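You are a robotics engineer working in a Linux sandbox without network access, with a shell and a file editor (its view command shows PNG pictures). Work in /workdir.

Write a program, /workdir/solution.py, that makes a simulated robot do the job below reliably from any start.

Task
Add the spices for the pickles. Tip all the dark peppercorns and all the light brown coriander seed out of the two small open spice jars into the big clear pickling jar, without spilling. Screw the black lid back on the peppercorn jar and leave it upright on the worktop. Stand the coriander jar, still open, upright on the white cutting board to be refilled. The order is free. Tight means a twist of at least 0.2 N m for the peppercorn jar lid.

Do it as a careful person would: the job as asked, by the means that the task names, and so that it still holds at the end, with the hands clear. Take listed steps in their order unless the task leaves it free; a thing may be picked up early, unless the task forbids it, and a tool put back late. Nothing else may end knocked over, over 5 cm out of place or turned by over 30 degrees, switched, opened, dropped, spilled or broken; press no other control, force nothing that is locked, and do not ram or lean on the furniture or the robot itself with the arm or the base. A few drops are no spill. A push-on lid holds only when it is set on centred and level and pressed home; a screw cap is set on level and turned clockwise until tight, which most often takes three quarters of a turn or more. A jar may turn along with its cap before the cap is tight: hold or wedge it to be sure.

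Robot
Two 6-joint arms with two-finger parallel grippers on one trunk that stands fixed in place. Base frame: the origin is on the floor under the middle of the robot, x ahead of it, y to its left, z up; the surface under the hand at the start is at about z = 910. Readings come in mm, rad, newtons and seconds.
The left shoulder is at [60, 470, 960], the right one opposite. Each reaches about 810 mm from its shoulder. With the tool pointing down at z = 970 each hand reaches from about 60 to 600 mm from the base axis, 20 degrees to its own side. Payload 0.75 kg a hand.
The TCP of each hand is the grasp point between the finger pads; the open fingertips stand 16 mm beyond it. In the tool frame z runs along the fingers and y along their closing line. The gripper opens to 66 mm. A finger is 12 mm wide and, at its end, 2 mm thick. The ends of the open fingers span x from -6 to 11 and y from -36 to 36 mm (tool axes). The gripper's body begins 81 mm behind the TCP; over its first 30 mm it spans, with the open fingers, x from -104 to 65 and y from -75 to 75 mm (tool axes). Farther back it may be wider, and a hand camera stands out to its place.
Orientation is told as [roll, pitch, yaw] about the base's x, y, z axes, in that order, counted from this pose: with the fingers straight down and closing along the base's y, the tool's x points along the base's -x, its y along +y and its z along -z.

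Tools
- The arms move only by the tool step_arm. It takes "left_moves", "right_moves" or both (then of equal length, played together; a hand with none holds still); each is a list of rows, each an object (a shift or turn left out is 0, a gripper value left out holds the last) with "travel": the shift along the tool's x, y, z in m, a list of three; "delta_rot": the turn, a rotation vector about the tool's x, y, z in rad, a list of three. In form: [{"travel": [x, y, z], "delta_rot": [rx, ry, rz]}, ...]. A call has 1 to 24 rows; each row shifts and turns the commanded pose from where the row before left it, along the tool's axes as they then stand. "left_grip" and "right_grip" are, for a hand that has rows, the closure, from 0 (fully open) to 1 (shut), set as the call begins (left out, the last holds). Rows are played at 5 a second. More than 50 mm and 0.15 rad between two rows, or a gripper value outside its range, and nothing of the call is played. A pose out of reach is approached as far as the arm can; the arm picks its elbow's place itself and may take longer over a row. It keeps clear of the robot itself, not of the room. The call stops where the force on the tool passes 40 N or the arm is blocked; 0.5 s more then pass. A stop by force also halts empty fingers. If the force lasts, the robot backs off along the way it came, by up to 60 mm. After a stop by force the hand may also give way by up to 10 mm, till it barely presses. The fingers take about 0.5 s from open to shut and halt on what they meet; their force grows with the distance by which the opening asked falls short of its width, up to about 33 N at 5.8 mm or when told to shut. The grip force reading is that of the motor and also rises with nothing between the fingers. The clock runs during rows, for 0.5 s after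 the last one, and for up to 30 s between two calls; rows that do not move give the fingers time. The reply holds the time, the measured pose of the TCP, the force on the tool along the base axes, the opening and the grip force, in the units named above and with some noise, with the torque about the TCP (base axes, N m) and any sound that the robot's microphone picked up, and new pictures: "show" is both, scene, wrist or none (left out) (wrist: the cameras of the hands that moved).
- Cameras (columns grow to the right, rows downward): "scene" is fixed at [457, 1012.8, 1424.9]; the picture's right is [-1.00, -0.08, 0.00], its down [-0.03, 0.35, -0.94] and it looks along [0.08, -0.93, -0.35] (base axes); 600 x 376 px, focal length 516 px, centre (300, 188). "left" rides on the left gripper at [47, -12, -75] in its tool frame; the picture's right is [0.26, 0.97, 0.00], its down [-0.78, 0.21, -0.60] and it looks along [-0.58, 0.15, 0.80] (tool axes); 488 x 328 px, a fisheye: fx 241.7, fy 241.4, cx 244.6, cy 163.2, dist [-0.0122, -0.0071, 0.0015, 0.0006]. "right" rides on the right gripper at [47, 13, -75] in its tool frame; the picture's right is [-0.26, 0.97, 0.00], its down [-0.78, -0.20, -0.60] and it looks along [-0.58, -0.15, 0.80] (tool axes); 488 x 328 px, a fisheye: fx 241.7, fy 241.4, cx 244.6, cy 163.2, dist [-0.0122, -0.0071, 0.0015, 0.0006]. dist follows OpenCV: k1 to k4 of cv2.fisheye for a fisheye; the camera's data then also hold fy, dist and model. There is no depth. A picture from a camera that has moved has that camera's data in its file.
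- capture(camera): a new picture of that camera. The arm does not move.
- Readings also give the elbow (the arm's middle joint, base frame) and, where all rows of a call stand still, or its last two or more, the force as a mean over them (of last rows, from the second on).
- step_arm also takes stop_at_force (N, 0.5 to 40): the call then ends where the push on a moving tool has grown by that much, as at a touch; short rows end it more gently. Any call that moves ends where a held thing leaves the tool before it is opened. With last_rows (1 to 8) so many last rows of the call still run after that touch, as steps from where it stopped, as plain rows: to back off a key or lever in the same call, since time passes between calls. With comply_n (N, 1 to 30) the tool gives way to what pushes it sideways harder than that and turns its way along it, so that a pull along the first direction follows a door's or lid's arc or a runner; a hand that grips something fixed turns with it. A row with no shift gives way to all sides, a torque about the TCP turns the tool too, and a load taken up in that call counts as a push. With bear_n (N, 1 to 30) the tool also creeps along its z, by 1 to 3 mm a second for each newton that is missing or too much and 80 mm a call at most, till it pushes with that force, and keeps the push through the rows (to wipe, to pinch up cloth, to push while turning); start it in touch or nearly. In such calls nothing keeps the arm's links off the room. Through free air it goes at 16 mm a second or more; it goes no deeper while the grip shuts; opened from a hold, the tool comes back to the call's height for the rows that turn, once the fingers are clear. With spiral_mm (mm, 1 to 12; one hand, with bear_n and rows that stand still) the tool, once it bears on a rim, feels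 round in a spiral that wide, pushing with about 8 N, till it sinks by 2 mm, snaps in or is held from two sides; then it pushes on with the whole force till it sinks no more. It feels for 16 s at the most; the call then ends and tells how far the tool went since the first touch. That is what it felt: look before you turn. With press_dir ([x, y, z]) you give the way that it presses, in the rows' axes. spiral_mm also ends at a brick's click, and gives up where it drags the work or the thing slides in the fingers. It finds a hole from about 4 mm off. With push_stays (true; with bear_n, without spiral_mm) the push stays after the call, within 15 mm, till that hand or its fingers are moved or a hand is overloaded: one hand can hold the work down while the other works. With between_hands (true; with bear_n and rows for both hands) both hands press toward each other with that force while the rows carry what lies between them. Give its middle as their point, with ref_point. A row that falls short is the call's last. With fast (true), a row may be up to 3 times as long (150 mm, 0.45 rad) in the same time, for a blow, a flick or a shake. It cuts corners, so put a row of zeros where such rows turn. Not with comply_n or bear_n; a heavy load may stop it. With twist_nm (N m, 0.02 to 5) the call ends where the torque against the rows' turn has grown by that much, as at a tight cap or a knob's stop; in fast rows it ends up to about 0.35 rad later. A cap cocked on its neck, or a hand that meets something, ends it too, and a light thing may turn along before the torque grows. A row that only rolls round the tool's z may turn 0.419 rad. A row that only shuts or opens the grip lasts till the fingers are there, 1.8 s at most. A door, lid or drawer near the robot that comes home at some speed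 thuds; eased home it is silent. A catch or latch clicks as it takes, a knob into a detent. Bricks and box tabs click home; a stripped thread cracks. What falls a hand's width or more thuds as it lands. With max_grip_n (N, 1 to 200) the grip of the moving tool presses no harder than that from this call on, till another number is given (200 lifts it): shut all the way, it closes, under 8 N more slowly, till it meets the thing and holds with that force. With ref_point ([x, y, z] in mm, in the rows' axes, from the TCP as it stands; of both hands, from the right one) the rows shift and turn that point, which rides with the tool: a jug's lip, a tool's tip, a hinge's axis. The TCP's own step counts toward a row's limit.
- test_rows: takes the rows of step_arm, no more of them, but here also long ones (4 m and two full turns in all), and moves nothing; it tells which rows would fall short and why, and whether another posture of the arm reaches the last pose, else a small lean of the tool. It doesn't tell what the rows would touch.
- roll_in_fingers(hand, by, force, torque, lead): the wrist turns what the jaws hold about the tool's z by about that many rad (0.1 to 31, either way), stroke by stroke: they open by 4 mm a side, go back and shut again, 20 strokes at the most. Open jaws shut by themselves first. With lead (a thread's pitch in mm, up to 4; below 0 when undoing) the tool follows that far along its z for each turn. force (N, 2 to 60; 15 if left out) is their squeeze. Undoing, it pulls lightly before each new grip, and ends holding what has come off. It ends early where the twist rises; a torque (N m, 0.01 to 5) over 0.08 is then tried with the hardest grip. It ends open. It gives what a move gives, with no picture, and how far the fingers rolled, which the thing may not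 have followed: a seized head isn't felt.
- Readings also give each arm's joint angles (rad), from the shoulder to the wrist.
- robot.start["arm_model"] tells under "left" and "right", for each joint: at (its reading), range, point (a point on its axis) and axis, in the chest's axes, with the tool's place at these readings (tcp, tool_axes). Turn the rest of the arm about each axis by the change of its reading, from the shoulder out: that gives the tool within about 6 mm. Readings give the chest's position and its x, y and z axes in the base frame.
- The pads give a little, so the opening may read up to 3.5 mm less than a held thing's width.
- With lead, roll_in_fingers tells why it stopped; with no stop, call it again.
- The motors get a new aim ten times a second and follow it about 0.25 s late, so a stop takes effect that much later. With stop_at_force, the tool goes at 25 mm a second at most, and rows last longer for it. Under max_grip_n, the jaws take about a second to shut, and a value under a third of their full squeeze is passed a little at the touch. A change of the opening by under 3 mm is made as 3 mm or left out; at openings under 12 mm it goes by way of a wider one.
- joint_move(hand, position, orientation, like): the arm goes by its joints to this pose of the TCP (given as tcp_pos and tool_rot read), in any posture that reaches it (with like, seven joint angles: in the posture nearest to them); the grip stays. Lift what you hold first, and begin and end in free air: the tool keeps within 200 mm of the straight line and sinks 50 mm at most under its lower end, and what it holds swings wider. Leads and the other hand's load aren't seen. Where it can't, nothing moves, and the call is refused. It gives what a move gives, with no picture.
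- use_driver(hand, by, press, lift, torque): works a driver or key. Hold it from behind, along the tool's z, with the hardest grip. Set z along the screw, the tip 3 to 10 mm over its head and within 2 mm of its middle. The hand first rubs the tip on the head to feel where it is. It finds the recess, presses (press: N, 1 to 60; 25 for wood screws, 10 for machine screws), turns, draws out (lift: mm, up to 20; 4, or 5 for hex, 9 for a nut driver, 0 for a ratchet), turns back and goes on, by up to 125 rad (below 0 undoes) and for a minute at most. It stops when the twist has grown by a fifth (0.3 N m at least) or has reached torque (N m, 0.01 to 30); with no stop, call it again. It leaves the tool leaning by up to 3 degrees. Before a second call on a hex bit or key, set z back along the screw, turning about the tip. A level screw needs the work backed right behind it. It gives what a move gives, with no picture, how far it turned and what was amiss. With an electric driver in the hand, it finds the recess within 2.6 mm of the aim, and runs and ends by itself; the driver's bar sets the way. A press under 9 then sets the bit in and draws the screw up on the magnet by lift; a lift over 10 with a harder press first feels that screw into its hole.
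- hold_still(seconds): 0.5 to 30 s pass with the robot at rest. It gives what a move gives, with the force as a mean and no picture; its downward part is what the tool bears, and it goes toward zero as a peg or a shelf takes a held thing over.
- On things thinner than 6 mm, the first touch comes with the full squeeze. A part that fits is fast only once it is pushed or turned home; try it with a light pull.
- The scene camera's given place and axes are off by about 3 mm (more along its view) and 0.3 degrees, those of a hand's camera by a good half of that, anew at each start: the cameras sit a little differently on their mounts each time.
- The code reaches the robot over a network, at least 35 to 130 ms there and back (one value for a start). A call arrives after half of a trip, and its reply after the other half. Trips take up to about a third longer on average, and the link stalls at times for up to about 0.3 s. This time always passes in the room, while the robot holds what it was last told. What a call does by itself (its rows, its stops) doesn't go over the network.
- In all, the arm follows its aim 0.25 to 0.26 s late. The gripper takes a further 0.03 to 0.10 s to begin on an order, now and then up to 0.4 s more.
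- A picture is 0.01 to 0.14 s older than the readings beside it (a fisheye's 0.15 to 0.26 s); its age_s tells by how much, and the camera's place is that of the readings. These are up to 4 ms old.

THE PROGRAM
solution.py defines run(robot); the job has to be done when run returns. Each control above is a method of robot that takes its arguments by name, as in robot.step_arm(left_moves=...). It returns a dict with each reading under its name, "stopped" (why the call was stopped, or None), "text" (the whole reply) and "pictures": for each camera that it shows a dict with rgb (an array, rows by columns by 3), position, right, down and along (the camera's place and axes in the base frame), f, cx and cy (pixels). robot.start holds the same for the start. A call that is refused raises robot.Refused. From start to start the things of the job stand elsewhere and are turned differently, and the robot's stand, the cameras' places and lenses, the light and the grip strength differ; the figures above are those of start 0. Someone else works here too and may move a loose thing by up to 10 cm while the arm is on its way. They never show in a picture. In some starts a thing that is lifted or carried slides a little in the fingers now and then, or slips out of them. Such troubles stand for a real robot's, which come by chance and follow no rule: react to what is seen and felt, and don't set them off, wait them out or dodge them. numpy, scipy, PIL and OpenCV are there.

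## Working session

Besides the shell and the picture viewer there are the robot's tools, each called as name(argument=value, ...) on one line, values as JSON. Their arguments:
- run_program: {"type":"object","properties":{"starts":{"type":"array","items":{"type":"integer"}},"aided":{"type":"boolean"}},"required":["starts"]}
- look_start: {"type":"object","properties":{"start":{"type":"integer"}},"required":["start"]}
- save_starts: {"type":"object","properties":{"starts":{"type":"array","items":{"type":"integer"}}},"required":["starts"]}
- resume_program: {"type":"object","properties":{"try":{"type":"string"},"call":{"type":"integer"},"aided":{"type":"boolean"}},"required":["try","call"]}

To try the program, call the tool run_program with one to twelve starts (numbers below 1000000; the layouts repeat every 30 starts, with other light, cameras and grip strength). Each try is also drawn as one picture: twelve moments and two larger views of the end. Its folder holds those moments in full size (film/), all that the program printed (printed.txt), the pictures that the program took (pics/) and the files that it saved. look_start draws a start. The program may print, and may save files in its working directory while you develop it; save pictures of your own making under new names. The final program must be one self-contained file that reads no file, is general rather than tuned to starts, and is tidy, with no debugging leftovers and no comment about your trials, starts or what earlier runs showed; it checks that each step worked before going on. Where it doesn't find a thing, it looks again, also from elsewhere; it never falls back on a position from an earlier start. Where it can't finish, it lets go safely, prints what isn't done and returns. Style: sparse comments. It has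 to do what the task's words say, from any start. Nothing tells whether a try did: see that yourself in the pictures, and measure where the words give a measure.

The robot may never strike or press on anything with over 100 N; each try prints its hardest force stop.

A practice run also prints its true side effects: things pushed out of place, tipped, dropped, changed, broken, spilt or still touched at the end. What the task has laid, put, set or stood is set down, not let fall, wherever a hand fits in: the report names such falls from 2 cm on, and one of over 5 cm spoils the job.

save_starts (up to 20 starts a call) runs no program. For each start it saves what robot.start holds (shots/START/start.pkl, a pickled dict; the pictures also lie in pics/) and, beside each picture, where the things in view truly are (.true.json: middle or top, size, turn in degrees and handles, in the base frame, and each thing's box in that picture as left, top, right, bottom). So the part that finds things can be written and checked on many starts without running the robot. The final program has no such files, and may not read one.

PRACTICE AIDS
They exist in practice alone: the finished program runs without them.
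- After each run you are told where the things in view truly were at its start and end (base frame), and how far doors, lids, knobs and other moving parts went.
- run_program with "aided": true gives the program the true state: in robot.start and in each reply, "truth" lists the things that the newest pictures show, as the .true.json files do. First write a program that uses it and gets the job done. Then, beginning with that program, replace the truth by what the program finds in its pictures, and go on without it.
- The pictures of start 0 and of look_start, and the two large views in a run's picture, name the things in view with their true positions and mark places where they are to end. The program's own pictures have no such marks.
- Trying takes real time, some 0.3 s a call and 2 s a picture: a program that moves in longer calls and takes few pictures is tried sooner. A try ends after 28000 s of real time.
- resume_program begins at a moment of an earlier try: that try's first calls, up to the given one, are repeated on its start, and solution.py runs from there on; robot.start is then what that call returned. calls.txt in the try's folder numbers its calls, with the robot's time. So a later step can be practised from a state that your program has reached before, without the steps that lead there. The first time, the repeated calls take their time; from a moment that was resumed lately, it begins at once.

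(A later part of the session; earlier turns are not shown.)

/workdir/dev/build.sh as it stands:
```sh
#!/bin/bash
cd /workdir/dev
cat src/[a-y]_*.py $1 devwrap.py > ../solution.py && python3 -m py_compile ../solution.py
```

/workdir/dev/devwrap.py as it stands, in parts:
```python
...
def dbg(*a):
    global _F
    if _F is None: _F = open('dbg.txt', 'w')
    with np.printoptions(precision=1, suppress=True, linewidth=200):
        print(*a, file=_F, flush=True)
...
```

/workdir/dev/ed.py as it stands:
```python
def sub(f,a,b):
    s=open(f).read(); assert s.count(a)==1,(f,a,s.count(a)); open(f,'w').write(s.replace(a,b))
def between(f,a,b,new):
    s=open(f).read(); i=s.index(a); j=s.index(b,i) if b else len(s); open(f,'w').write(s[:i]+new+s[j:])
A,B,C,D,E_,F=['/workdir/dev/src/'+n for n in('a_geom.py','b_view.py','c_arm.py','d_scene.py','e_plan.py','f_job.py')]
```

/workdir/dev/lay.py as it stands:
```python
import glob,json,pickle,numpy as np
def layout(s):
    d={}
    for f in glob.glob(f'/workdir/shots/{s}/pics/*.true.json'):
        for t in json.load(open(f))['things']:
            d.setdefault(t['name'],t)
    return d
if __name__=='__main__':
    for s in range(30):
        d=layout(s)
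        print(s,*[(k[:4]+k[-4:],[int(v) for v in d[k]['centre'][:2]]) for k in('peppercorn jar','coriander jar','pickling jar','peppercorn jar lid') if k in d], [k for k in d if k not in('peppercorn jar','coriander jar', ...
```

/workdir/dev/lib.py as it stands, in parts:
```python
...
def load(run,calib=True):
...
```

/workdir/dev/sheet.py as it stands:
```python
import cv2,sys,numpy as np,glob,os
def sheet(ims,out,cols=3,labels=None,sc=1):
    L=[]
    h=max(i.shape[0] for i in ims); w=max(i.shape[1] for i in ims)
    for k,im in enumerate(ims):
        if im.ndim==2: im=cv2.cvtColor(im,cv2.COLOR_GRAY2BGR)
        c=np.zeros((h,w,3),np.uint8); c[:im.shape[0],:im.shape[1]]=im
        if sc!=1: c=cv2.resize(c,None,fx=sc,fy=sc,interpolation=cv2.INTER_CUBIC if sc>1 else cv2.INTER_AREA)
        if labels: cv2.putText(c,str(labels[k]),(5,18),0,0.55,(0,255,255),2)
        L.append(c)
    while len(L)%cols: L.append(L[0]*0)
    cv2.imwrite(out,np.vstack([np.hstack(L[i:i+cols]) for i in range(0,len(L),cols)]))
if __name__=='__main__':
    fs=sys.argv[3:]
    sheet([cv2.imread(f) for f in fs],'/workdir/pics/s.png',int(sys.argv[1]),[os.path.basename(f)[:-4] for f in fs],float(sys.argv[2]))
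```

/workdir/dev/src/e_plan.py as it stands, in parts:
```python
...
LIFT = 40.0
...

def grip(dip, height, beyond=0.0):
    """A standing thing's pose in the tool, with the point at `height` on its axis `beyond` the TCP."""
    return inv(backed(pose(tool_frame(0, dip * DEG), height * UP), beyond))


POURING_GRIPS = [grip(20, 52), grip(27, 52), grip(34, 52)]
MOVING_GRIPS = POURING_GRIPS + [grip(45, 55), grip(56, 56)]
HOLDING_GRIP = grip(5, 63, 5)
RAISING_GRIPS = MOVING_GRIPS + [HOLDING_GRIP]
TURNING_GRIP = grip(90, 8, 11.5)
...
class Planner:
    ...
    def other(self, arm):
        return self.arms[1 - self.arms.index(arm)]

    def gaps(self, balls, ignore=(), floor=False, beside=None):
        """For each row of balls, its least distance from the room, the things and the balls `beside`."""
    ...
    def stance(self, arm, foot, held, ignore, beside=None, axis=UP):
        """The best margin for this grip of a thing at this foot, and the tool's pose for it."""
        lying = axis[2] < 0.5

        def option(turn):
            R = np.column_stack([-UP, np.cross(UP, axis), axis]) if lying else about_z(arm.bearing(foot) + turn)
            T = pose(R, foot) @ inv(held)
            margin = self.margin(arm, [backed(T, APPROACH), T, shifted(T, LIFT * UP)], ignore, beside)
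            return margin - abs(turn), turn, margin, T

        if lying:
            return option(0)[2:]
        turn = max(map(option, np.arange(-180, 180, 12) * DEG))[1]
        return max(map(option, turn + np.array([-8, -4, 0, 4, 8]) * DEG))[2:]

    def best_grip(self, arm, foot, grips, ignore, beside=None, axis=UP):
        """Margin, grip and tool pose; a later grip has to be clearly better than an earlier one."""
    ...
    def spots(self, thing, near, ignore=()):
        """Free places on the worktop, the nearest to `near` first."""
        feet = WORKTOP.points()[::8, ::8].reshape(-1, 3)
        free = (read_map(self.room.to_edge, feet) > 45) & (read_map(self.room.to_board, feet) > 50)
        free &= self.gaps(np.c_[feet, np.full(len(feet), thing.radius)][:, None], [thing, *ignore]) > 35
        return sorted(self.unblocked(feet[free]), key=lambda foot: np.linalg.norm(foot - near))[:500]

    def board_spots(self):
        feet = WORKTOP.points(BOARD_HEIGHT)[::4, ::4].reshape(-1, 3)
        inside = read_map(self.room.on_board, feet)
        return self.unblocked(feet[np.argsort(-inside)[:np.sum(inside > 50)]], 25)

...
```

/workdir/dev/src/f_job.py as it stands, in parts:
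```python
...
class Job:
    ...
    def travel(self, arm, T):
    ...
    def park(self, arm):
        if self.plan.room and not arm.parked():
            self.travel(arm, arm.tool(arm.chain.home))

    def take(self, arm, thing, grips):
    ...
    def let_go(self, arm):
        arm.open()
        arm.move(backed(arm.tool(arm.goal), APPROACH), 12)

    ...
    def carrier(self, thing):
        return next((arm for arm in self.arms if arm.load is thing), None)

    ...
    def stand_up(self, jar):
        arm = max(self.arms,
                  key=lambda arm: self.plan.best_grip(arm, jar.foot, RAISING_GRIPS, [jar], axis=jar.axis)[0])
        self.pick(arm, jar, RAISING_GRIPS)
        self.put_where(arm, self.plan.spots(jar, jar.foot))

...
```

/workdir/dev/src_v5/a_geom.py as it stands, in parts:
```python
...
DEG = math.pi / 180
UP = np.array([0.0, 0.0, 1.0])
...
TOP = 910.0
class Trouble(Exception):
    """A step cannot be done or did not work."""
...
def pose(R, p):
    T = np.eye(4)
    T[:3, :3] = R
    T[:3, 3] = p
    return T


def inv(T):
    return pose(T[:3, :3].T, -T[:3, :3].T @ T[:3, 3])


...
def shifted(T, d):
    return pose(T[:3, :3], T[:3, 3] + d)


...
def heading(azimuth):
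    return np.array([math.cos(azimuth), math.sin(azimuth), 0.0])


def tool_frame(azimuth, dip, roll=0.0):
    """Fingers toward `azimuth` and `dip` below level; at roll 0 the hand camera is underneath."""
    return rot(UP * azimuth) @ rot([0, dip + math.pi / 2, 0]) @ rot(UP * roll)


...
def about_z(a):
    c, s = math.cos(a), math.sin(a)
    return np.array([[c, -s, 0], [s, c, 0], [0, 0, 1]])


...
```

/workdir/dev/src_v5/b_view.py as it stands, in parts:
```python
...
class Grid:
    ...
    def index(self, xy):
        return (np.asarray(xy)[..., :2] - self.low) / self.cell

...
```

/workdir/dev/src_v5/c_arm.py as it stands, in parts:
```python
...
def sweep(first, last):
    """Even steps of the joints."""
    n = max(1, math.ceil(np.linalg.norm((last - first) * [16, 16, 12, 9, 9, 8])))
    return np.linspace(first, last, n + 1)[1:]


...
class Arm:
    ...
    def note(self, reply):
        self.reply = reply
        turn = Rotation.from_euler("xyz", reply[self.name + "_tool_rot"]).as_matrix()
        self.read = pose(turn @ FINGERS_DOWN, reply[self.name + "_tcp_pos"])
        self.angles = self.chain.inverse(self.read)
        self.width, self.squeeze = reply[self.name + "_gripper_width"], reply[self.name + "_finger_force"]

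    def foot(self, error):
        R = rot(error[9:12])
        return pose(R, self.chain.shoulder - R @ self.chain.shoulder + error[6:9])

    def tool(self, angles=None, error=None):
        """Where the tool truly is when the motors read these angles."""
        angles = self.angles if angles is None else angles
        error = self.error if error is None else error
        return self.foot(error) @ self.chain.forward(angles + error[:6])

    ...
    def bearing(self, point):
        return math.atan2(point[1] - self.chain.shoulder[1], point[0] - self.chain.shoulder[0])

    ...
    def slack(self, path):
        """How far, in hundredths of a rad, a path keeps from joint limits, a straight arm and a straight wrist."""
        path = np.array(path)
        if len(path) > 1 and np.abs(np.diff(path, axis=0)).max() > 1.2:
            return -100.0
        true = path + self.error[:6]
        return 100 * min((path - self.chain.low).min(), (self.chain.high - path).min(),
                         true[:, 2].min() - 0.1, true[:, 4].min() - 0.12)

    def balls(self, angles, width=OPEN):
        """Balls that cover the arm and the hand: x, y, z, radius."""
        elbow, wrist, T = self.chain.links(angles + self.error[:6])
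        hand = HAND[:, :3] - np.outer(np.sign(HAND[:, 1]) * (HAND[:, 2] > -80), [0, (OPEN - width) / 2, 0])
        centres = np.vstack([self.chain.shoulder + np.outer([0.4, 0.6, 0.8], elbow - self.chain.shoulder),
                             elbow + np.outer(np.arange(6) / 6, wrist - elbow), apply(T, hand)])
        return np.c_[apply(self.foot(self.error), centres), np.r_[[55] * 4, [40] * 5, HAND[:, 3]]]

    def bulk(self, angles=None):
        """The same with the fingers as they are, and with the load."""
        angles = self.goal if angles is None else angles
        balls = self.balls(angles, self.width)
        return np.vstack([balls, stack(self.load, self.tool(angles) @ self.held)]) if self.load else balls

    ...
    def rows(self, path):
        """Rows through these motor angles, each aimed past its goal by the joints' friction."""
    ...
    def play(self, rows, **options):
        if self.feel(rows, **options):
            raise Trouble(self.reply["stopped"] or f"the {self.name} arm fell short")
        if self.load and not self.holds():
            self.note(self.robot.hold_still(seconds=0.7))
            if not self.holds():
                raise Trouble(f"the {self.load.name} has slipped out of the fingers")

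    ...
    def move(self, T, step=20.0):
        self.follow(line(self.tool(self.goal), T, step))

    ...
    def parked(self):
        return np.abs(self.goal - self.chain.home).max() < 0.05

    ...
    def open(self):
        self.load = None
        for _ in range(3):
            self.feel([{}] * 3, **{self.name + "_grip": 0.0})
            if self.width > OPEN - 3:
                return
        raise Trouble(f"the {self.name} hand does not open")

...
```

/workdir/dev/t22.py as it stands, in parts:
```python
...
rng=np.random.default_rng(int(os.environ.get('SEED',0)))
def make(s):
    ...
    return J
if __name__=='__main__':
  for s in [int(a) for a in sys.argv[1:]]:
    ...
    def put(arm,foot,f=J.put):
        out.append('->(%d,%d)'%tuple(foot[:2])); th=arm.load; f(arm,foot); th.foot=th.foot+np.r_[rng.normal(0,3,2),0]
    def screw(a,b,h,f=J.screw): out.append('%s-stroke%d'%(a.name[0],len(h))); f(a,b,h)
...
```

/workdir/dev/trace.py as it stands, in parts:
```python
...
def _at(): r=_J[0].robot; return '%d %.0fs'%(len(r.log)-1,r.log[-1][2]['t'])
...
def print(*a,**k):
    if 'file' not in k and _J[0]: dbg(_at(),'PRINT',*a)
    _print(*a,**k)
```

View /workdir/pics/s.png

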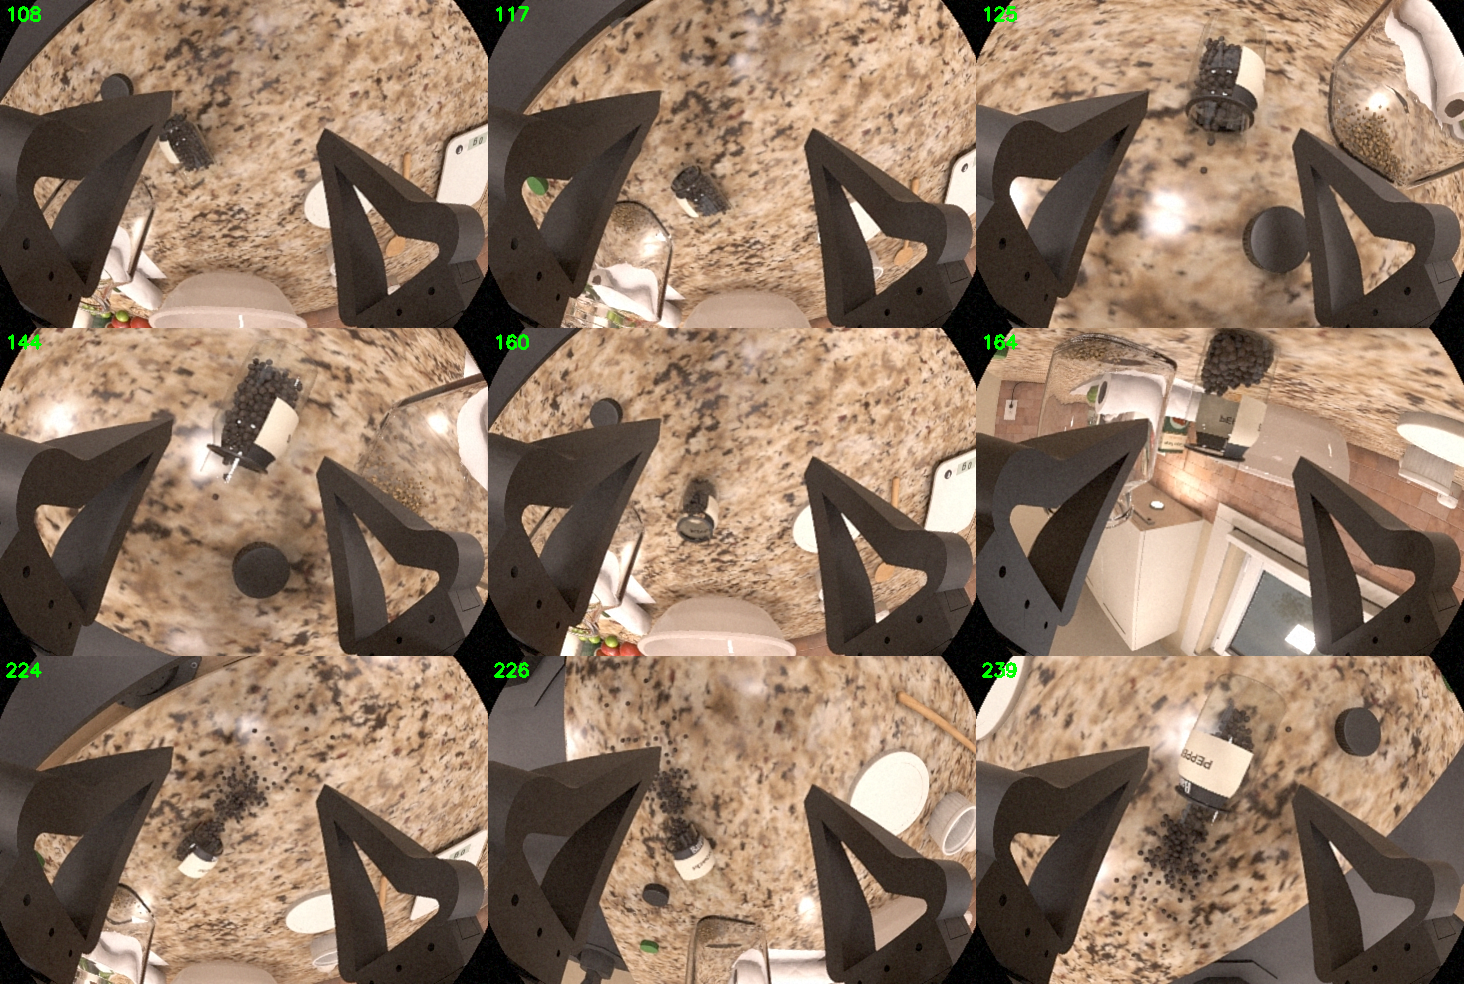

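```bash
cd /workdir/dev && export OMP_NUM_THREADS=1 && cat > t84.py <<'E'
exec(open('lib.py').read())
L,arms,V=load(sys.argv[1]); a=arms[sys.argv[2]=='right']
for k in range(int(sys.argv[3]),int(sys.argv[4])+1):
    n,kw,r=L[k]; a.note(r); B=a.balls(a.angles,a.width)
    print(k,n[:4],len(kw.get(a.name+'_moves',[])),'tcp',a.tool()[:3,3],'q',np.round(a.angles/DEG),'read',np.round(np.array(r[a.name+'_joint angles'])/DEG),'F',r[a.name+'_wrist_force'],'low',(B[:,2]-B[:,3]-TOP).min().round(),np.argmin(B[:,2]-B[:,3]),(r['stopped'] or '')[:60] if 'stopped' in r else '')
    if r.get('stopped'):
        for row in kw[a.name+'_moves'][:6]: print('    ',np.array(row.get('travel',0))*1000,np.array(row.get('delta_rot',0))/DEG)
        print(r['text'][:600])
print(a.error[:6]/DEG, a.chain.low/DEG,a.chain.high/DEG)
E
python t84.py 031_start163 right 319 330; python t84.py 031_start163 left 126 129 | head -5
```

```text
319 step 0 tcp [ 299.44 -468.7  1162.82] q [  0. -10.  80.  -0. 108.   0.] read [  0. -21.   0.  91.  -0. 108.   0.] F [1.3, 0.8, -0.6] low 116.0 0 
320 step 24 tcp [ 345.91  -50.53 1128.09] q [56. 35. 33. -0. 98. -3.] read [56. 24.  0. 44. -1. 98. -3.] F [-14.0, -23.1, -14.8] low 95.0 0 
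321 step 5 tcp [ 297.54   38.68 1048.72] q [65. 50. 24. -0. 96. -3.] read [65. 39.  0. 35. -0. 96. -3.] F [-9.1, -21.3, -8.8] low 75.0 0 
322 step 1 tcp [ 297.54   38.68 1048.72] q [65. 50. 24. -0. 96. -3.] read [65. 39.  0. 35. -0. 96. -3.] F [-5.7, -15.2, -5.3] low 75.0 0 
323 step 24 tcp [ 305.23   38.31 1057.9 ] q [65. 48. 26. -4. 93.  1.] read [65. 37.  0. 37. -4. 94.  1.] F [-9.3, -18.5, -7.7] low 78.0 0 stopped in row 3 (right hand): the force on the tool passed 
     [ -2.66  -7.53 -22.6 ] [ 3.39 -3.69  3.35]
     [ -5.35  -7.11 -11.76] [ 2.84 -3.09  2.88]
     [ -6.12  -7.38 -12.01] [ 2.65 -3.26  2.78]
     [ -6.94  -7.57 -12.21] [ 2.44 -3.41  2.69]
     [ -7.8   -7.68 -12.36] [ 2.23 -3.55  2.6 ]
     [ -8.68  -7.69 -12.46] [ 2.01 -3.67  2.51]
t: 791.0
left_tcp_pos: [294.2, 467.9, 1159.2]
left_tool_rot: [-0.007, 0.009, 0.007]
left_wrist_force: [-0.9, -0.2, -2.4]
left_ft_torque: [-0.03, -0.34, -0.03]
left_gripper_width: 66.0
left_finger_force: 0.0
left_joint angles: [0.003, -0.354, 0.0, 1.595, 0.007, 1.909, 0.01]
left_elbow: [12.1, 470.1, 1262.0]
right_tcp_pos: [304.8, 33.6, 1056.1]
right_tool_rot: [-0.063, -0.23, 1.122]
right_wrist_force: [-9.3, -18.5, -7.7]
right_ft_torque: [0.18, -0.19, -0.02]
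right_gripper_width: 65.6
right_finger_force: 0.1
right_joint angles: [1.141, 0.642, 0.0, 0.641, -0.068, 1.632, 0.014]
right_elbow: [154.0,
324 hold 0 tcp [ 305.33   37.76 1048.26] q [65. 48. 28. -4. 92.  1.] read [65. 37.  0. 39. -4. 93.  1.] F [9.8, 21.5, 10.9] low 78.0 0 
325 hold 0 tcp [ 305.43   37.66 1047.96] q [65. 48. 28. -4. 92.  1.] read [65. 37.  0. 39. -4. 93.  1.] F [8.4, 19.7, 10.2] low 78.0 0 
326 step 24 tcp [ 347.96 -422.88 1162.33] q [  8.  -0.  72.   1. 107.  -2.] read [  8. -12.   0.  83.   1. 107.  -2.] F [14.7, 3.4, 11.3] low 118.0 0 
327 step 4 tcp [ 304.27 -473.96 1157.53] q [ -2.  -8.  80.   2. 109.  -2.] read [ -2. -19.   0.  91.   2. 109.  -2.] F [12.1, 0.9, 9.9] low 117.0 0 
328 step 24 tcp [ 334.14  -40.19 1119.3 ] q [57. 35. 36.  2. 95. -3.] read [57. 23.  0. 47.  2. 96. -3.] F [-15.3, -22.0, -14.0] low 96.0 0 
329 step 4 tcp [ 291.     30.04 1060.19] q [65. 45. 29.  1. 94. -3.] read [65. 34.  0. 41.  1. 94. -3.] F [-12.8, -27.3, -12.2] low 81.0 0 
330 step 1 tcp [ 291.38   31.74 1060.2 ] q [65. 46. 28.  1. 94. -3.] read [65. 35.  0. 40.  1. 94. -3.] F [-13.6, -29.4, -15.3] low 81.0 0 
[ 0.56 -0.1  -0.29 -1.19 -0.78  2.06] [-175.    -92.8    -9.2  -175.   -105.05 -174.94] [175.    81.2  166.8  175.   125.95 175.06]
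126 step 2 tcp [379.59 172.57 967.18] q [-63.  18. 107.  69.  53.  71.] read [ 63.   7.   0. 118. -69.  53. -71.] F [-7.8, 10.3, 1.9] low 18.0 31 
127 step 6 tcp [423.72 169.09 942.84] q [-56.  24. 104.  75.  47.  69.] read [ 56.  13.   0. 115. -75.  47. -69.] F [-13.8, 10.4, 13.1] low -6.0 31 
128 step 3 tcp [424.99 170.65 943.39] q [-56.  24. 103.  75.  47.  68.] read [ 56.  13.   0. 115. -75.  47. -68.] F [-18.7, 13.4, 23.3] low -7.0 31 
129 step 3 tcp [424.5  169.84 943.95] q [-56.  24. 104.  75.  47.  68.] read [ 56.  13.   0. 115. -75.  47. -68.] F [2.8, -2.8, -0.2] low -6.0 31 stopped in row 3 (left hand): the force on the tool passed i
     [-2.96 -6.55 -4.6 ] [ 0.51 -0.36  0.18]
```

```bash
cd /workdir/dev && export OMP_NUM_THREADS=1 && cat > t85.py <<'E'
import sys,pickle,numpy as np
run=sys.argv[1]; L=pickle.load(open(f'/workdir/runs/{run}/log.pkl','rb'))
D=[(int(l.split()[0]),l.split('> ')[1].split()[0]) for l in open(f'/workdir/runs/{run}/dbg.txt') if ' > ' in l]
for k,(n,kw,r) in enumerate(L):
    for h in('left','right'):
        if h+'_moves' in kw:
            ph=[p for c,p in D if c<k][-1]
            print(run,k,h,ph,'%.1f %.1f'%(np.degrees(r[h+'_joint angles'][3])-11,np.linalg.norm(r[h+'_wrist_force'])))
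E
for r in ../runs/02[89]_* ../runs/03[01]_*; do python t85.py $(basename $r); done > f.txt; python - <<'E'
import numpy as np,collections
R=[l.split() for l in open('/workdir/dev/f.txt')]
e=np.array([float(r[4]) for r in R]); f=np.array([float(r[5]) for r in R])
for a,b in zip([0,10,15,20,25,30,35,45,60,90],[10,15,20,25,30,35,45,60,90,180]):
    m=(e>=a)&(e<b)
    if m.any(): print(a,b,m.sum(),np.percentile(f[m],[50,90,99,100]).round(),collections.Counter(r[3] for r,x in zip(R,m) if x).most_common(4))
for r in R:
    if float(r[5])>33: print(*r)
E
```

```text
0 10 8 [ 8. 19. 22. 22.] [('screw', 7), ('seat', 1)]
10 15 6 [27. 31. 31. 31.] [('screw', 6)]
15 20 21 [30. 35. 37. 37.] [('inspect', 11), ('seat', 7), ('put', 2), ('screw', 1)]
20 25 141 [25. 33. 38. 38.] [('inspect', 73), ('screw', 63), ('put', 2), ('release', 2)]
25 30 485 [25. 32. 34. 36.] [('park', 307), ('inspect', 164), ('put', 12), ('seat', 2)]
30 35 709 [25. 30. 33. 37.] [('park', 500), ('inspect', 199), ('put', 7), ('release', 1)]
35 45 967 [14. 28. 31. 32.] [('inspect', 430), ('park', 359), ('screw', 98), ('put', 43)]
45 60 1951 [18. 24. 28. 29.] [('park', 741), ('inspect', 705), ('screw', 369), ('seat', 71)]
60 90 7216 [10. 19. 24. 40.] [('screw', 2753), ('inspect', 2729), ('park', 736), ('put', 594)]
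90 180 2853 [ 9. 15. 19. 33.] [('inspect', 1875), ('put', 826), ('screw', 83), ('park', 39)]
028_start125 175 left screw 64.7 35.2
028_start126 174 left put 27.6 33.9
028_start126 175 left put 27.5 33.8
028_start126 197 left inspect 30.6 36.5
028_start132 63 right inspect 31.2 33.8
028_start147 177 left inspect 25.1 33.3
029_start150 65 right inspect 22.9 35.0
029_start165 168 left inspect 77.1 34.4
030_start176 152 left put 87.9 34.2
030_start176 170 left put 87.7 36.4
030_start176 182 left put 87.9 36.5
030_start176 188 left put 88.2 39.4
030_start176 195 left put 87.9 40.2
030_start176 205 left put 88.4 39.4
030_start176 206 left put 88.5 37.6
030_start185 136 right inspect 25.4 33.5
030_start186 79 right put 17.2 33.3
030_start186 162 left put 29.8 34.3
030_start186 196 left inspect 30.7 36.9
030_start190 232 left seat 19.2 33.1
030_start190 235 left seat 15.3 35.6
030_start190 237 left seat 15.2 33.6
030_start190 239 left seat 16.5 36.8
030_start190 240 left seat 25.0 35.4
030_start190 257 left screw 15.2 35.1
030_start190 258 left screw 21.9 37.8
030_start190 259 left screw 23.7 37.7
030_start190 263 left screw 22.9 34.2
030_start190 264 left screw 22.9 35.4
030_start190 280 left screw 23.4 38.1
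030_start190 296 left screw 20.3 38.4
030_start190 303 left screw 22.8 34.9
030_start190 311 left screw 21.6 38.5
030_start190 312 left screw 21.6 38.1
030_start190 314 left screw 23.1 37.4
030_start190 317 left screw 23.3 33.2
031_start163 171 right inspect 26.6 35.6
031_start163 172 right inspect 26.4 34.6
031_start163 211 right park 29.7 33.4
031_start163 265 right inspect 25.9 33.2
031_start163 330 right inspect 28.6 35.8
031_start192 67 right inspect 29.2 33.7
031_start192 69 right inspect 29.6 33.7
031_start192 292 right inspect 21.0 35.1
031_start192 293 right inspect 20.8 35.3
031_start207 195 left inspect 28.6 34.8
```

```bash
cd /workdir/dev && export OMP_NUM_THREADS=1 && cat > e5.py <<'E'
from ed import *
sub(C,"true[:, 2].min() - 0.1, true[:, 4].min() - 0.12)","(true[:, 2].min() - 0.1) / 2, true[:, 4].min() - 0.12)")
sub(E_,'''def grip(dip, height, beyond=0.0):''','''def grip(dip, height, beyond=0.0, roll=0.0):''')
sub(E_,'''pose(tool_frame(0, dip * DEG), height * UP), beyond))''','''pose(tool_frame(0, dip * DEG, roll * DEG), height * UP), beyond))''')
sub(E_,'''RAISING_GRIPS = MOVING_GRIPS + [HOLDING_GRIP]''','''RAISING_GRIPS = [*POURING_GRIPS, grip(45, 55), HOLDING_GRIP, grip(38, 55, roll=180), grip(50, 55, roll=180)]''')
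sub(F,'''        if self.plan.room and not arm.parked():
            self.travel(arm, arm.tool(arm.chain.home))
''','''        if arm.parked():
            return
        if self.plan.room:
            self.travel(arm, arm.tool(arm.chain.home))
        else:
            arm.play(arm.rows(sweep(arm.goal, arm.chain.home)))
''')
E
python e5.py; cat > t86.py <<'E'
# lying jars, ideal robot
src=open('t22.py').read(); head,main=src.split("if __name__=='__main__':")
exec(head)
def locate(s,t,*a): return True
Job.locate=locate
for s in [int(a) for a in sys.argv[1:]]:
    g=np.random.default_rng(s); J=make(s%30); jar=[J.coriander,J.pepper][s//30%2]; jar.full=g.random()<.8
    if jar is J.pepper: J.coriander.foot=J.plan.board_spots()[0]
    for _ in range(200):
        mid=jar.foot+g.uniform(0,70)*heading(g.uniform(0,6.3))+24*UP; ax=heading(g.uniform(0,6.3)); P=mid+np.outer([-35,0,35],ax)
        if J.plan.gaps(np.c_[P,[24]*3][None],[jar])[0]>0 and np.linalg.norm((P-J.big.foot)[:,:2],axis=1).min()>92: break
    jar.foot,jar.axis=mid-46*ax,ax; out=[]
    def take(arm,th,grips,f=J.take):
        m,h,T=J.plan.best_grip(arm,th.foot,grips,[th],J.plan.other(arm).bulk(),th.axis); out.append('%s:g%d/m%.0f'%(arm.name[0],[h is x for x in grips].index(True),m)); f(arm,th,grips)
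    def put(arm,foot,f=J.put): out.append('->(%d,%d)'%tuple(foot[:2])); f(arm,foot)
    J.take,J.put=take,put
    try: J.stand_up(jar)
    except Trouble as e: out.append('!!'+str(e))
    print(s,jar.name[:3],jar.full,mid[:2].round(),round(math.atan2(ax[1],ax[0])/DEG),'big',J.big.foot[:2],*out,flush=True)
E
(timeout 500 python t86.py $(seq 0 119) > l0.txt 2>&1 & timeout 500 python t86.py $(seq 120 239) > l1.txt 2>&1; wait); wc -l l0.txt l1.txt; cat l0.txt l1.txt | grep -o ':g[0-9]' | sort | uniq -c; grep -h '!!\|Error' l0.txt l1.txt | cut -c1-200 | head -50
```

```text
  120 l0.txt
  120 l1.txt
  240 total
    140 :g0
      3 :g1
      3 :g2
      5 :g3
     74 :g4
     14 :g5
      1 :g6
1 cor True [ 415. -101.] -18 big [408.  15.] r:g4/m-12 !!the right hand has no room at the coriander jar
12 cor True [461. -99.] 65 big [489.  76.] l:g0/m-35 !!the left hand has no room at the coriander jar
15 cor True [ 364. -133.] -8 big [448. -10.] r:g0/m-8 !!the right hand has no room at the coriander jar
19 cor True [362. -23.] 22 big [466. 102.] l:g0/m-35 !!the left hand has no room at the coriander jar
27 cor True [ 540. -227.] -37 big [509. -50.] l:g0/m-35 !!the left hand has no room at the coriander jar
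28 cor False [495. -97.] 12 big [502. 119.] l:g0/m-35 !!the left hand has no room at the coriander jar
35 pep True [530. 214.] -18 big [519.  62.] r:g0/m-35 !!the right hand has no room at the peppercorn jar
38 pep True [432. 201.] -131 big [420.  54.] l:g4/m-7 !!the left hand has no room at the peppercorn jar
66 cor False [ 560. -295.] 37 big [550. -64.] l:g0/m-35 !!the left hand has no room at the coriander jar
67 cor True [ 432. -122.] 107 big [468.  33.] r:g4/m-7 !!the right hand has no room at the coriander jar
69 cor True [ 452. -186.] -95 big [409.  40.] r:g0/m-18 !!the right hand has no room at the coriander jar
80 cor True [ 453. -352.] 56 big [417. -51.] r:g0/m-21 !!the right hand has no room at the coriander jar
83 cor True [490.  53.] 154 big [500. 172.] l:g6/m-26 !!the left hand has no room at the coriander jar
87 cor True [ 570. -174.] -165 big [509. -50.] r:g0/m-7 !!the right hand has no room at the coriander jar
94 pep True [481. 128.] 17 big [516.  13.] l:g0/m-35 !!the left hand has no room at the peppercorn jar
101 pep False [405. 141.] -147 big [417. -16.] l:g0/m-6 !!the left hand has no room at the peppercorn jar
112 pep True [345. 179.] 6 big [428.  49.] l:g0/m-6 !!the left hand has no room at the peppercorn jar
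116 pep True [375. 111.] -17 big [451.  -8.] l:g4/m-16 !!the left hand has no room at the peppercorn jar
128 cor True [347. -82.] 146 big [420.  54.] l:g0/m-2 ->(376,-104) !!the left arm has no clear way
139 cor True [397. -55.] 27 big [466. 102.] l:g0/m-35 !!the left hand has no room at the coriander jar
140 cor True [ 443. -340.] 81 big [417. -51.] r:g0/m-16 !!the right hand has no room at the coriander jar
143 cor True [472.  67.] 149 big [500. 172.] l:g3/m-33 !!the left hand has no room at the coriander jar
144 cor True [ 385. -120.] 33 big [459.  18.] r:g4/m-12 !!the right hand has no room at the coriander jar
158 pep False [390. 187.] -145 big [420.  54.] l:g0/m-16 !!the left hand has no room at the peppercorn jar
163 pep False [463. 178.] -72 big [454.  17.] l:g4/m-21 !!the left hand has no room at the peppercorn jar
168 pep True [533. 248.] -69 big [530.  38.] l:g0/m-35 !!the left hand has no room at the peppercorn jar
170 pep True [499.  99.] -12 big [417. -51.] l:g0/m-35 !!the left hand has no room at the peppercorn jar
176 pep False [325. 122.] -46 big [451.  -8.] l:g4/m-23 !!the left hand has no room at the peppercorn jar
186 cor True [ 571. -299.] -100 big [550. -64.] r:g0/m-21 !!the right hand has no room at the coriander jar
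192 cor True [ 479. -159.] 34 big [489.  76.] l:g0/m-35 !!the left hand has no room at the coriander jar
195 cor True [ 388. -145.] 109 big [448. -10.] r:g4/m-10 !!the right hand has no room at the coriander jar
199 cor True [410. -68.] 48 big [466. 102.] l:g0/m-35 !!the left hand has no room at the coriander jar
203 cor True [516.  10.] 69 big [500. 172.] l:g0/m-35 !!the left hand has no room at the coriander jar
208 cor False [505. -98.] -54 big [502. 119.] l:g0/m-35 !!the left hand has no room at the coriander jar
214 pep True [518. 191.] -34 big [516.  13.] r:g0/m-35 !!the right hand has no room at the peppercorn jar
215 pep False [503. 226.] -52 big [519.  62.] l:g4/m-5 !!the left hand has no room at the peppercorn jar
217 pep False [459. 177.] -123 big [468.  33.] l:g4/m-10 !!the left hand has no room at the peppercorn jar
220 pep False [557. 293.] -29 big [558.  56.] r:g0/m-35 !!the right hand has no room at the peppercorn jar
221 pep True [414. 155.] -118 big [417. -16.] l:g4/m-5 !!the left hand has no room at the peppercorn jar
230 pep True [487. 132.] -2 big [417. -51.] l:g0/m-35 !!the left hand has no room at the peppercorn jar
```

```bash
cd /workdir/dev && export OMP_NUM_THREADS=1 && cat > e6.py <<'E'
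from ed import *
sub(E_,'''RAISING_GRIPS = [*POURING_GRIPS, grip(45, 55), HOLDING_GRIP, grip(38, 55, roll=180), grip(50, 55, roll=180)]''',
'''RAISING_GRIPS = [grip(dip, 50, 8) for dip in (20, 33, 46)] + [grip(5, 61, 8), grip(38, 52, 8, 180), grip(52, 52, 8, 180)]''')
sub(E_,'''            R = np.column_stack([-UP, np.cross(UP, axis), axis]) if lying else about_z(arm.bearing(foot) + turn)
            T = pose(R, foot) @ inv(held)
''','''            T = pose(R @ about_z(turn), foot) @ inv(held)
''')
sub(E_,'''        lying = axis[2] < 0.5

        def option(turn):''','''        lying = axis[2] < 0.5
        R = np.column_stack([-UP, np.cross(UP, axis), axis]) if lying else about_z(arm.bearing(foot))

        def option(turn):''')
sub(E_,'''            return option(0)[2:]
''','''            return max(map(option, np.array([-21, -14, -7, 0, 7, 14, 21]) * DEG))[2:]
''')
E
python e6.py; (timeout 500 python t86.py $(seq 0 119) > l0.txt 2>&1 & timeout 500 python t86.py $(seq 120 239) > l1.txt 2>&1; wait); wc -l l0.txt l1.txt; cat l0.txt l1.txt | grep -o ':g[0-9]' | sort | uniq -c; grep -h '!!\|Error' l0.txt l1.txt | cut -c1-200 | head -50
```

```text
  120 l0.txt
  120 l1.txt
  240 total
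    180 :g0
      2 :g1
      2 :g2
     55 :g3
      1 :g4
8 cor True [330. -57.] 158 big [420.  54.] l:g1/m20 ->(360,-72) !!the left arm has no clear way
12 cor True [461. -99.] 65 big [489.  76.] r:g3/m-30 !!the right hand has no room at the coriander jar
28 cor False [495. -97.] 12 big [502. 119.] l:g0/m-35 !!the left hand has no room at the coriander jar
35 pep True [530. 214.] -18 big [519.  62.] l:g0/m-35 !!the left hand has no room at the peppercorn jar
83 cor True [490.  53.] 154 big [500. 172.] l:g0/m-6 !!the left hand has no room at the coriander jar
143 cor True [472.  67.] 149 big [500. 172.] l:g0/m-13 !!the left hand has no room at the coriander jar
163 pep False [463. 178.] -72 big [454.  17.] l:g3/m-8 !!the left hand has no room at the peppercorn jar
170 pep True [499.  99.] -12 big [417. -51.] l:g0/m-35 !!the left hand has no room at the peppercorn jar
176 pep False [325. 122.] -46 big [451.  -8.] l:g3/m-9 !!the left hand has no room at the peppercorn jar
186 cor True [ 571. -299.] -100 big [550. -64.] r:g0/m-10 !!the right hand has no room at the coriander jar
192 cor True [ 479. -159.] 34 big [489.  76.] l:g0/m-35 !!the left hand has no room at the coriander jar
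199 cor True [410. -68.] 48 big [466. 102.] l:g3/m-30 !!the left hand has no room at the coriander jar
203 cor True [516.  10.] 69 big [500. 172.] l:g0/m-35 !!the left hand has no room at the coriander jar
214 pep True [518. 191.] -34 big [516.  13.] r:g0/m-35 !!the right hand has no room at the peppercorn jar
220 pep False [557. 293.] -29 big [558.  56.] l:g0/m-35 !!the left hand has no room at the peppercorn jar
```

```bash
cd /workdir/dev && export OMP_NUM_THREADS=1 && cat > e7.py <<'E'
from ed import *
sub(E_,'''RAISING_GRIPS = [grip(dip, 50, 8) for dip in (20, 33, 46)] + [grip(5, 61, 8), grip(38, 52, 8, 180), grip(52, 52, 8, 180)]''',
'''RAISING_GRIPS = [grip(20, 50, 8), grip(33, 50, 8), grip(46, 52, 8), grip(5, 62, 8)]''')
sub(E_,'''def grip(dip, height, beyond=0.0, roll=0.0):''','''def grip(dip, height, beyond=0.0):''')
sub(E_,'''pose(tool_frame(0, dip * DEG, roll * DEG), height * UP), beyond))''','''pose(tool_frame(0, dip * DEG), height * UP), beyond))''')
E
python e7.py; cat mode_lie.py; (timeout 500 python t86.py $(seq 0 119) > l0.txt 2>&1 & timeout 500 python t86.py $(seq 120 239) > l1.txt 2>&1; wait); cat l0.txt l1.txt | grep -o ':g[0-9]' | sort | uniq -c; grep -h '!!\|Error' l0.txt l1.txt | cut -c1-200 | wc -l
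```

```text
LIMIT=800
def _lay(self,jar,rng):
    arm=self.carrier(jar); home=jar.foot.copy(); full=jar.full; jar.full=False; self.park(arm)
    for foot in self.plan.spots(jar,home+np.r_[rng.normal(0,35,2),0])[::3]:
        axis=heading(rng.uniform(0,6.3)); f=foot+24*UP-46*axis
        if self.plan.gaps(np.array([[[*(f+k*axis),26] for k in(10,46,85)]]),[jar])[0]<15: continue
        m,T=self.plan.stance(arm,f,arm.held,[jar],axis=axis)
        if m>8: break
    self.travel(arm,shifted(T,LIFT*UP)); arm.move(shifted(T,-2*UP),8); self.let_go(arm)
    jar.full=full; jar.foot,jar.axis=f,axis; self.park(arm)
    dbg(_at(),'LAID',jar.name,foot,'heading %.0f'%(math.atan2(axis[1],axis[0])/DEG),'full',full); jar.true=f,axis
    jar.foot,jar.axis,jar.unsure=foot+np.r_[rng.normal(0,45,2),0],UP,True
def _do(self):
    self.survey(); rng=np.random.default_rng(int(self.pepper.foot[0]*10)); k=rng.integers(2)
    for n,jar in enumerate((self.coriander,self.pepper)):
        def get():
            if n==k: self.empty(jar)
            else: self.fetch(min(self.arms,key=lambda a:a.distance(jar.foot)),jar)
        self.attempt(get,[jar,self.big]); _lay(self,jar,rng)
    self.attempt(lambda:None,[self.coriander,self.pepper])
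    self.clear_hands(); return []
Job.do=_do
    181 :g0
      2 :g1
      2 :g2
     55 :g3
15
```

```bash
cd /workdir/dev && export OMP_NUM_THREADS=1 && cat > mode_fall.py <<'E'


LIMIT=1150
def _lay(self,jar,rng):
    arm=self.carrier(jar); home=jar.foot.copy(); full=jar.full; jar.full=False; self.park(arm)
    for i,foot in enumerate(self.plan.spots(jar,home+np.r_[rng.normal(0,35,2),0])):
        axis=heading(rng.uniform(0,6.3)); f=foot+24*UP-46*axis
        if self.plan.gaps(np.array([[[*(f+k*axis),26] for k in(10,46,85)]]),[jar])[0]<15: continue
        m,T=self.plan.stance(arm,f,arm.held,[jar],axis=axis)
        if m<5: continue
        m2,h,P=max((self.plan.best_grip(a,f,RAISING_GRIPS,[jar],axis=axis) for a in self.arms),key=lambda x:x[0])
        if abs(P[2,1])>.2 or i>150: break
    self.travel(arm,shifted(T,LIFT*UP)); arm.move(shifted(T,0*UP),8); self.let_go(arm)
    jar.full=full; jar.foot,jar.axis=f,axis; self.park(arm)
    dbg(_at(),'LAID',jar.name,foot,'heading %.0f'%(math.atan2(axis[1],axis[0])/DEG),'full',full,'lean %.0f'%(math.asin(P[2,1])/DEG),'grip',[h is x for x in RAISING_GRIPS].index(True),'m %.0f'%m2)
    jar.foot,jar.axis,jar.unsure=foot+np.r_[rng.normal(0,25,2),0],UP,True
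    raise Trouble('TEST laid')
_S={}
def _hook(name,when):
    f=getattr(Job,name)
    def g(s,*a):
        if s not in _S:
            r=np.random.default_rng(int(s.pepper.foot[0]*10)); _S[s]=[r,r.choice(['coriander','pepper']),r.choice(['full','empty'])]
        r,which,state=_S[s]; jar=getattr(s,which)
        if state==when and s.carrier(jar):
            _S[s][2]='done'; _lay(s,jar,r)
        return f(s,*a)
    setattr(Job,name,g)
_hook('pour','full'); _hook('cap','empty'); _hook('stand_on_board','empty')
E
(timeout 560 python t22.py $(seq 0 14) > p0.txt 2>&1 & timeout 560 python t22.py $(seq 15 29) > p1.txt 2>&1; wait); cat p0.txt p1.txt | cut -c1-200; ./build.sh "trace.py mode_fall.py"
```

```text
0 cpu27 t279 r:cor20/m30 ->(656,-416) l:pep20/m30 ->(312,120) l:bla118/m24 ->(376,216) r:pep5/m30 l:bla90/m22 l-stroke19
1 cpu6 t292 r:cor20/m30 ->(600,-464) l:pep20/m30 ->(312,248) l:bla118/m19 ->(424,200) r:pep5/m27 l:bla90/m26 l-stroke19
2 cpu23 t277 r:cor20/m30 ->(656,-416) l:pep20/m30 ->(312,104) l:bla104/m25 ->(360,184) r:pep5/m30 l:bla90/m25 l-stroke19
3 cpu5 t292 r:cor20/m30 ->(632,-472) l:pep20/m30 ->(408,200) l:bla118/m21 ->(504,216) r:pep5/m21 l:bla90/m27 l-stroke19
4 cpu2 t285 r:cor20/m30 ->(704,-416) l:pep20/m30 ->(376,232) l:bla90/m15 ->(488,184) r:pep5/m15 l:bla90/m19 l-stroke19
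5 cpu18 t259 r:cor20/m30 ->(696,-368) l:pep20/m30 ->(376,152) r:pep5/m2 l:bla90/m17 l-stroke14
6 cpu4 t283 r:cor20/m30 ->(696,-568) r:pep20/m30 ->(408,168) l:bla118/m-6 ->(504,168) r:pep5/m30 l:bla90/m20 l-stroke19
7 cpu25 t287 r:cor20/m30 ->(656,-416) l:pep20/m30 ->(312,120) l:bla118/m30 ->(376,200) r:pep5/m30 l:bla90/m25 l-stroke19
8 cpu24 t281 r:cor20/m30 ->(592,-368) l:pep20/m30 ->(264,264) l:bla118/m22 ->(392,232) r:pep5/m22 l:bla90/m25 l-stroke19
9 cpu33 t284 r:cor20/m30 ->(600,-416) l:pep20/m30 ->(280,280) l:bla104/m15 ->(392,232) r:pep5/m16 l:bla90/m28 l-stroke19
10 cpu4 t360 r:cor20/m30 ->(360,-8) l:cor20/m20 ->(360,-8) r:cor34/m22 ->(680,-472) l:pep20/m30 ->(392,216) l:bla118/m17 ->(488,248) r:pep5/m25 l:bla90/m25 l-stroke19
11 cpu4 t290 r:cor20/m30 ->(600,-464) l:pep20/m30 ->(344,200) l:bla118/m19 ->(456,152) r:pep5/m30 l:bla90/m23 l-stroke19
12 cpu29 t279 r:cor20/m30 ->(656,-416) l:pep20/m30 ->(312,120) l:bla118/m29 ->(376,216) r:pep5/m30 l:bla90/m30 l-stroke19
13 cpu4 t292 r:cor20/m30 ->(600,-464) l:pep20/m30 ->(344,200) l:bla118/m24 ->(440,200) r:pep5/m30 l:bla90/m23 l-stroke19
14 cpu26 t335 l:cor20/m17 ->(312,40) r:cor34/m21 ->(656,-416) l:pep20/m30 ->(312,40) l:bla118/m18 ->(328,168) r:pep5/m30 l:bla90/m20 l-stroke19
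15 cpu4 t288 r:cor20/m30 ->(600,-464) l:pep20/m30 ->(344,200) l:bla118/m29 ->(456,184) r:pep5/m30 l:bla90/m29 l-stroke19
16 cpu28 t278 r:cor20/m30 ->(640,-368) l:pep20/m30 ->(312,168) l:bla104/m23 ->(376,248) r:pep5/m30 l:bla90/m27 l-stroke14
17 cpu3 t278 r:cor20/m30 ->(656,-416) l:pep20/m30 ->(328,232) l:bla118/m21 ->(440,184) r:pep5/m30 l:bla90/m28 l-stroke19
18 cpu30 t286 r:cor20/m30 ->(680,-472) l:pep20/m30 ->(376,232) l:bla118/m18 ->(520,216) r:pep5/m18 l:bla90/m27 l-stroke19
19 cpu33 t276 r:cor20/m30 ->(640,-368) l:pep20/m30 ->(312,168) l:bla118/m30 ->(376,248) r:pep5/m30 l:bla90/m22 l-stroke12
20 cpu5 t280 r:cor20/m30 ->(600,-464) l:pep20/m30 ->(344,200) l:bla118/m30 ->(456,120) r:pep5/m30 l:bla90/m24 l-stroke19
21 cpu5 t292 r:cor20/m30 ->(600,-464) l:pep20/m30 ->(360,200) l:bla118/m25 ->(472,136) r:pep5/m26 l:bla90/m22 l-stroke19
22 cpu37 t294 r:cor20/m30 ->(600,-464) l:pep20/m30 ->(280,264) l:bla118/m18 ->(408,216) r:pep5/m23 l:bla90/m25 l-stroke19
23 cpu29 t364 r:cor20/m-1 ->(312,-56) l:cor27/m20 ->(312,-56) r:cor20/m30 ->(640,-368) l:pep20/m30 ->(312,104) l:bla118/m27 ->(344,248) r:pep5/m30 l:bla90/m24 l-stroke19
24 cpu4 t286 r:cor20/m30 ->(600,-464) l:pep20/m30 ->(344,200) l:bla118/m25 ->(440,200) r:pep5/m30 l:bla90/m24 l-stroke19
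25 cpu4 t286 r:cor20/m30 ->(632,-472) l:pep20/m30 ->(328,232) l:bla104/m18 ->(440,216) r:pep5/m27 l:bla90/m23 l-stroke19
26 cpu5 t300 r:cor20/m30 ->(592,-568) l:pep20/m30 ->(344,168) l:bla118/m22 ->(440,200) r:pep5/m30 l:bla90/m30 l-stroke19
27 cpu3 t286 r:cor20/m13 ->(680,-472) l:pep20/m30 ->(392,200) l:bla90/m18 ->(504,168) r:pep5/m29 l:bla90/m18 l-stroke19
28 cpu26 t301 l:cor20/m14 ->(312,-56) r:cor20/m30 ->(640,-368) l:pep20/m30 ->(312,104) r:pep5/m9 l:bla90/m9 l-stroke19
29 cpu5 t291 r:cor20/m30 ->(600,-464) l:pep20/m30 ->(344,200) l:bla104/m20 ->(440,200) r:pep5/m30 l:bla90/m22 l-stroke19
```

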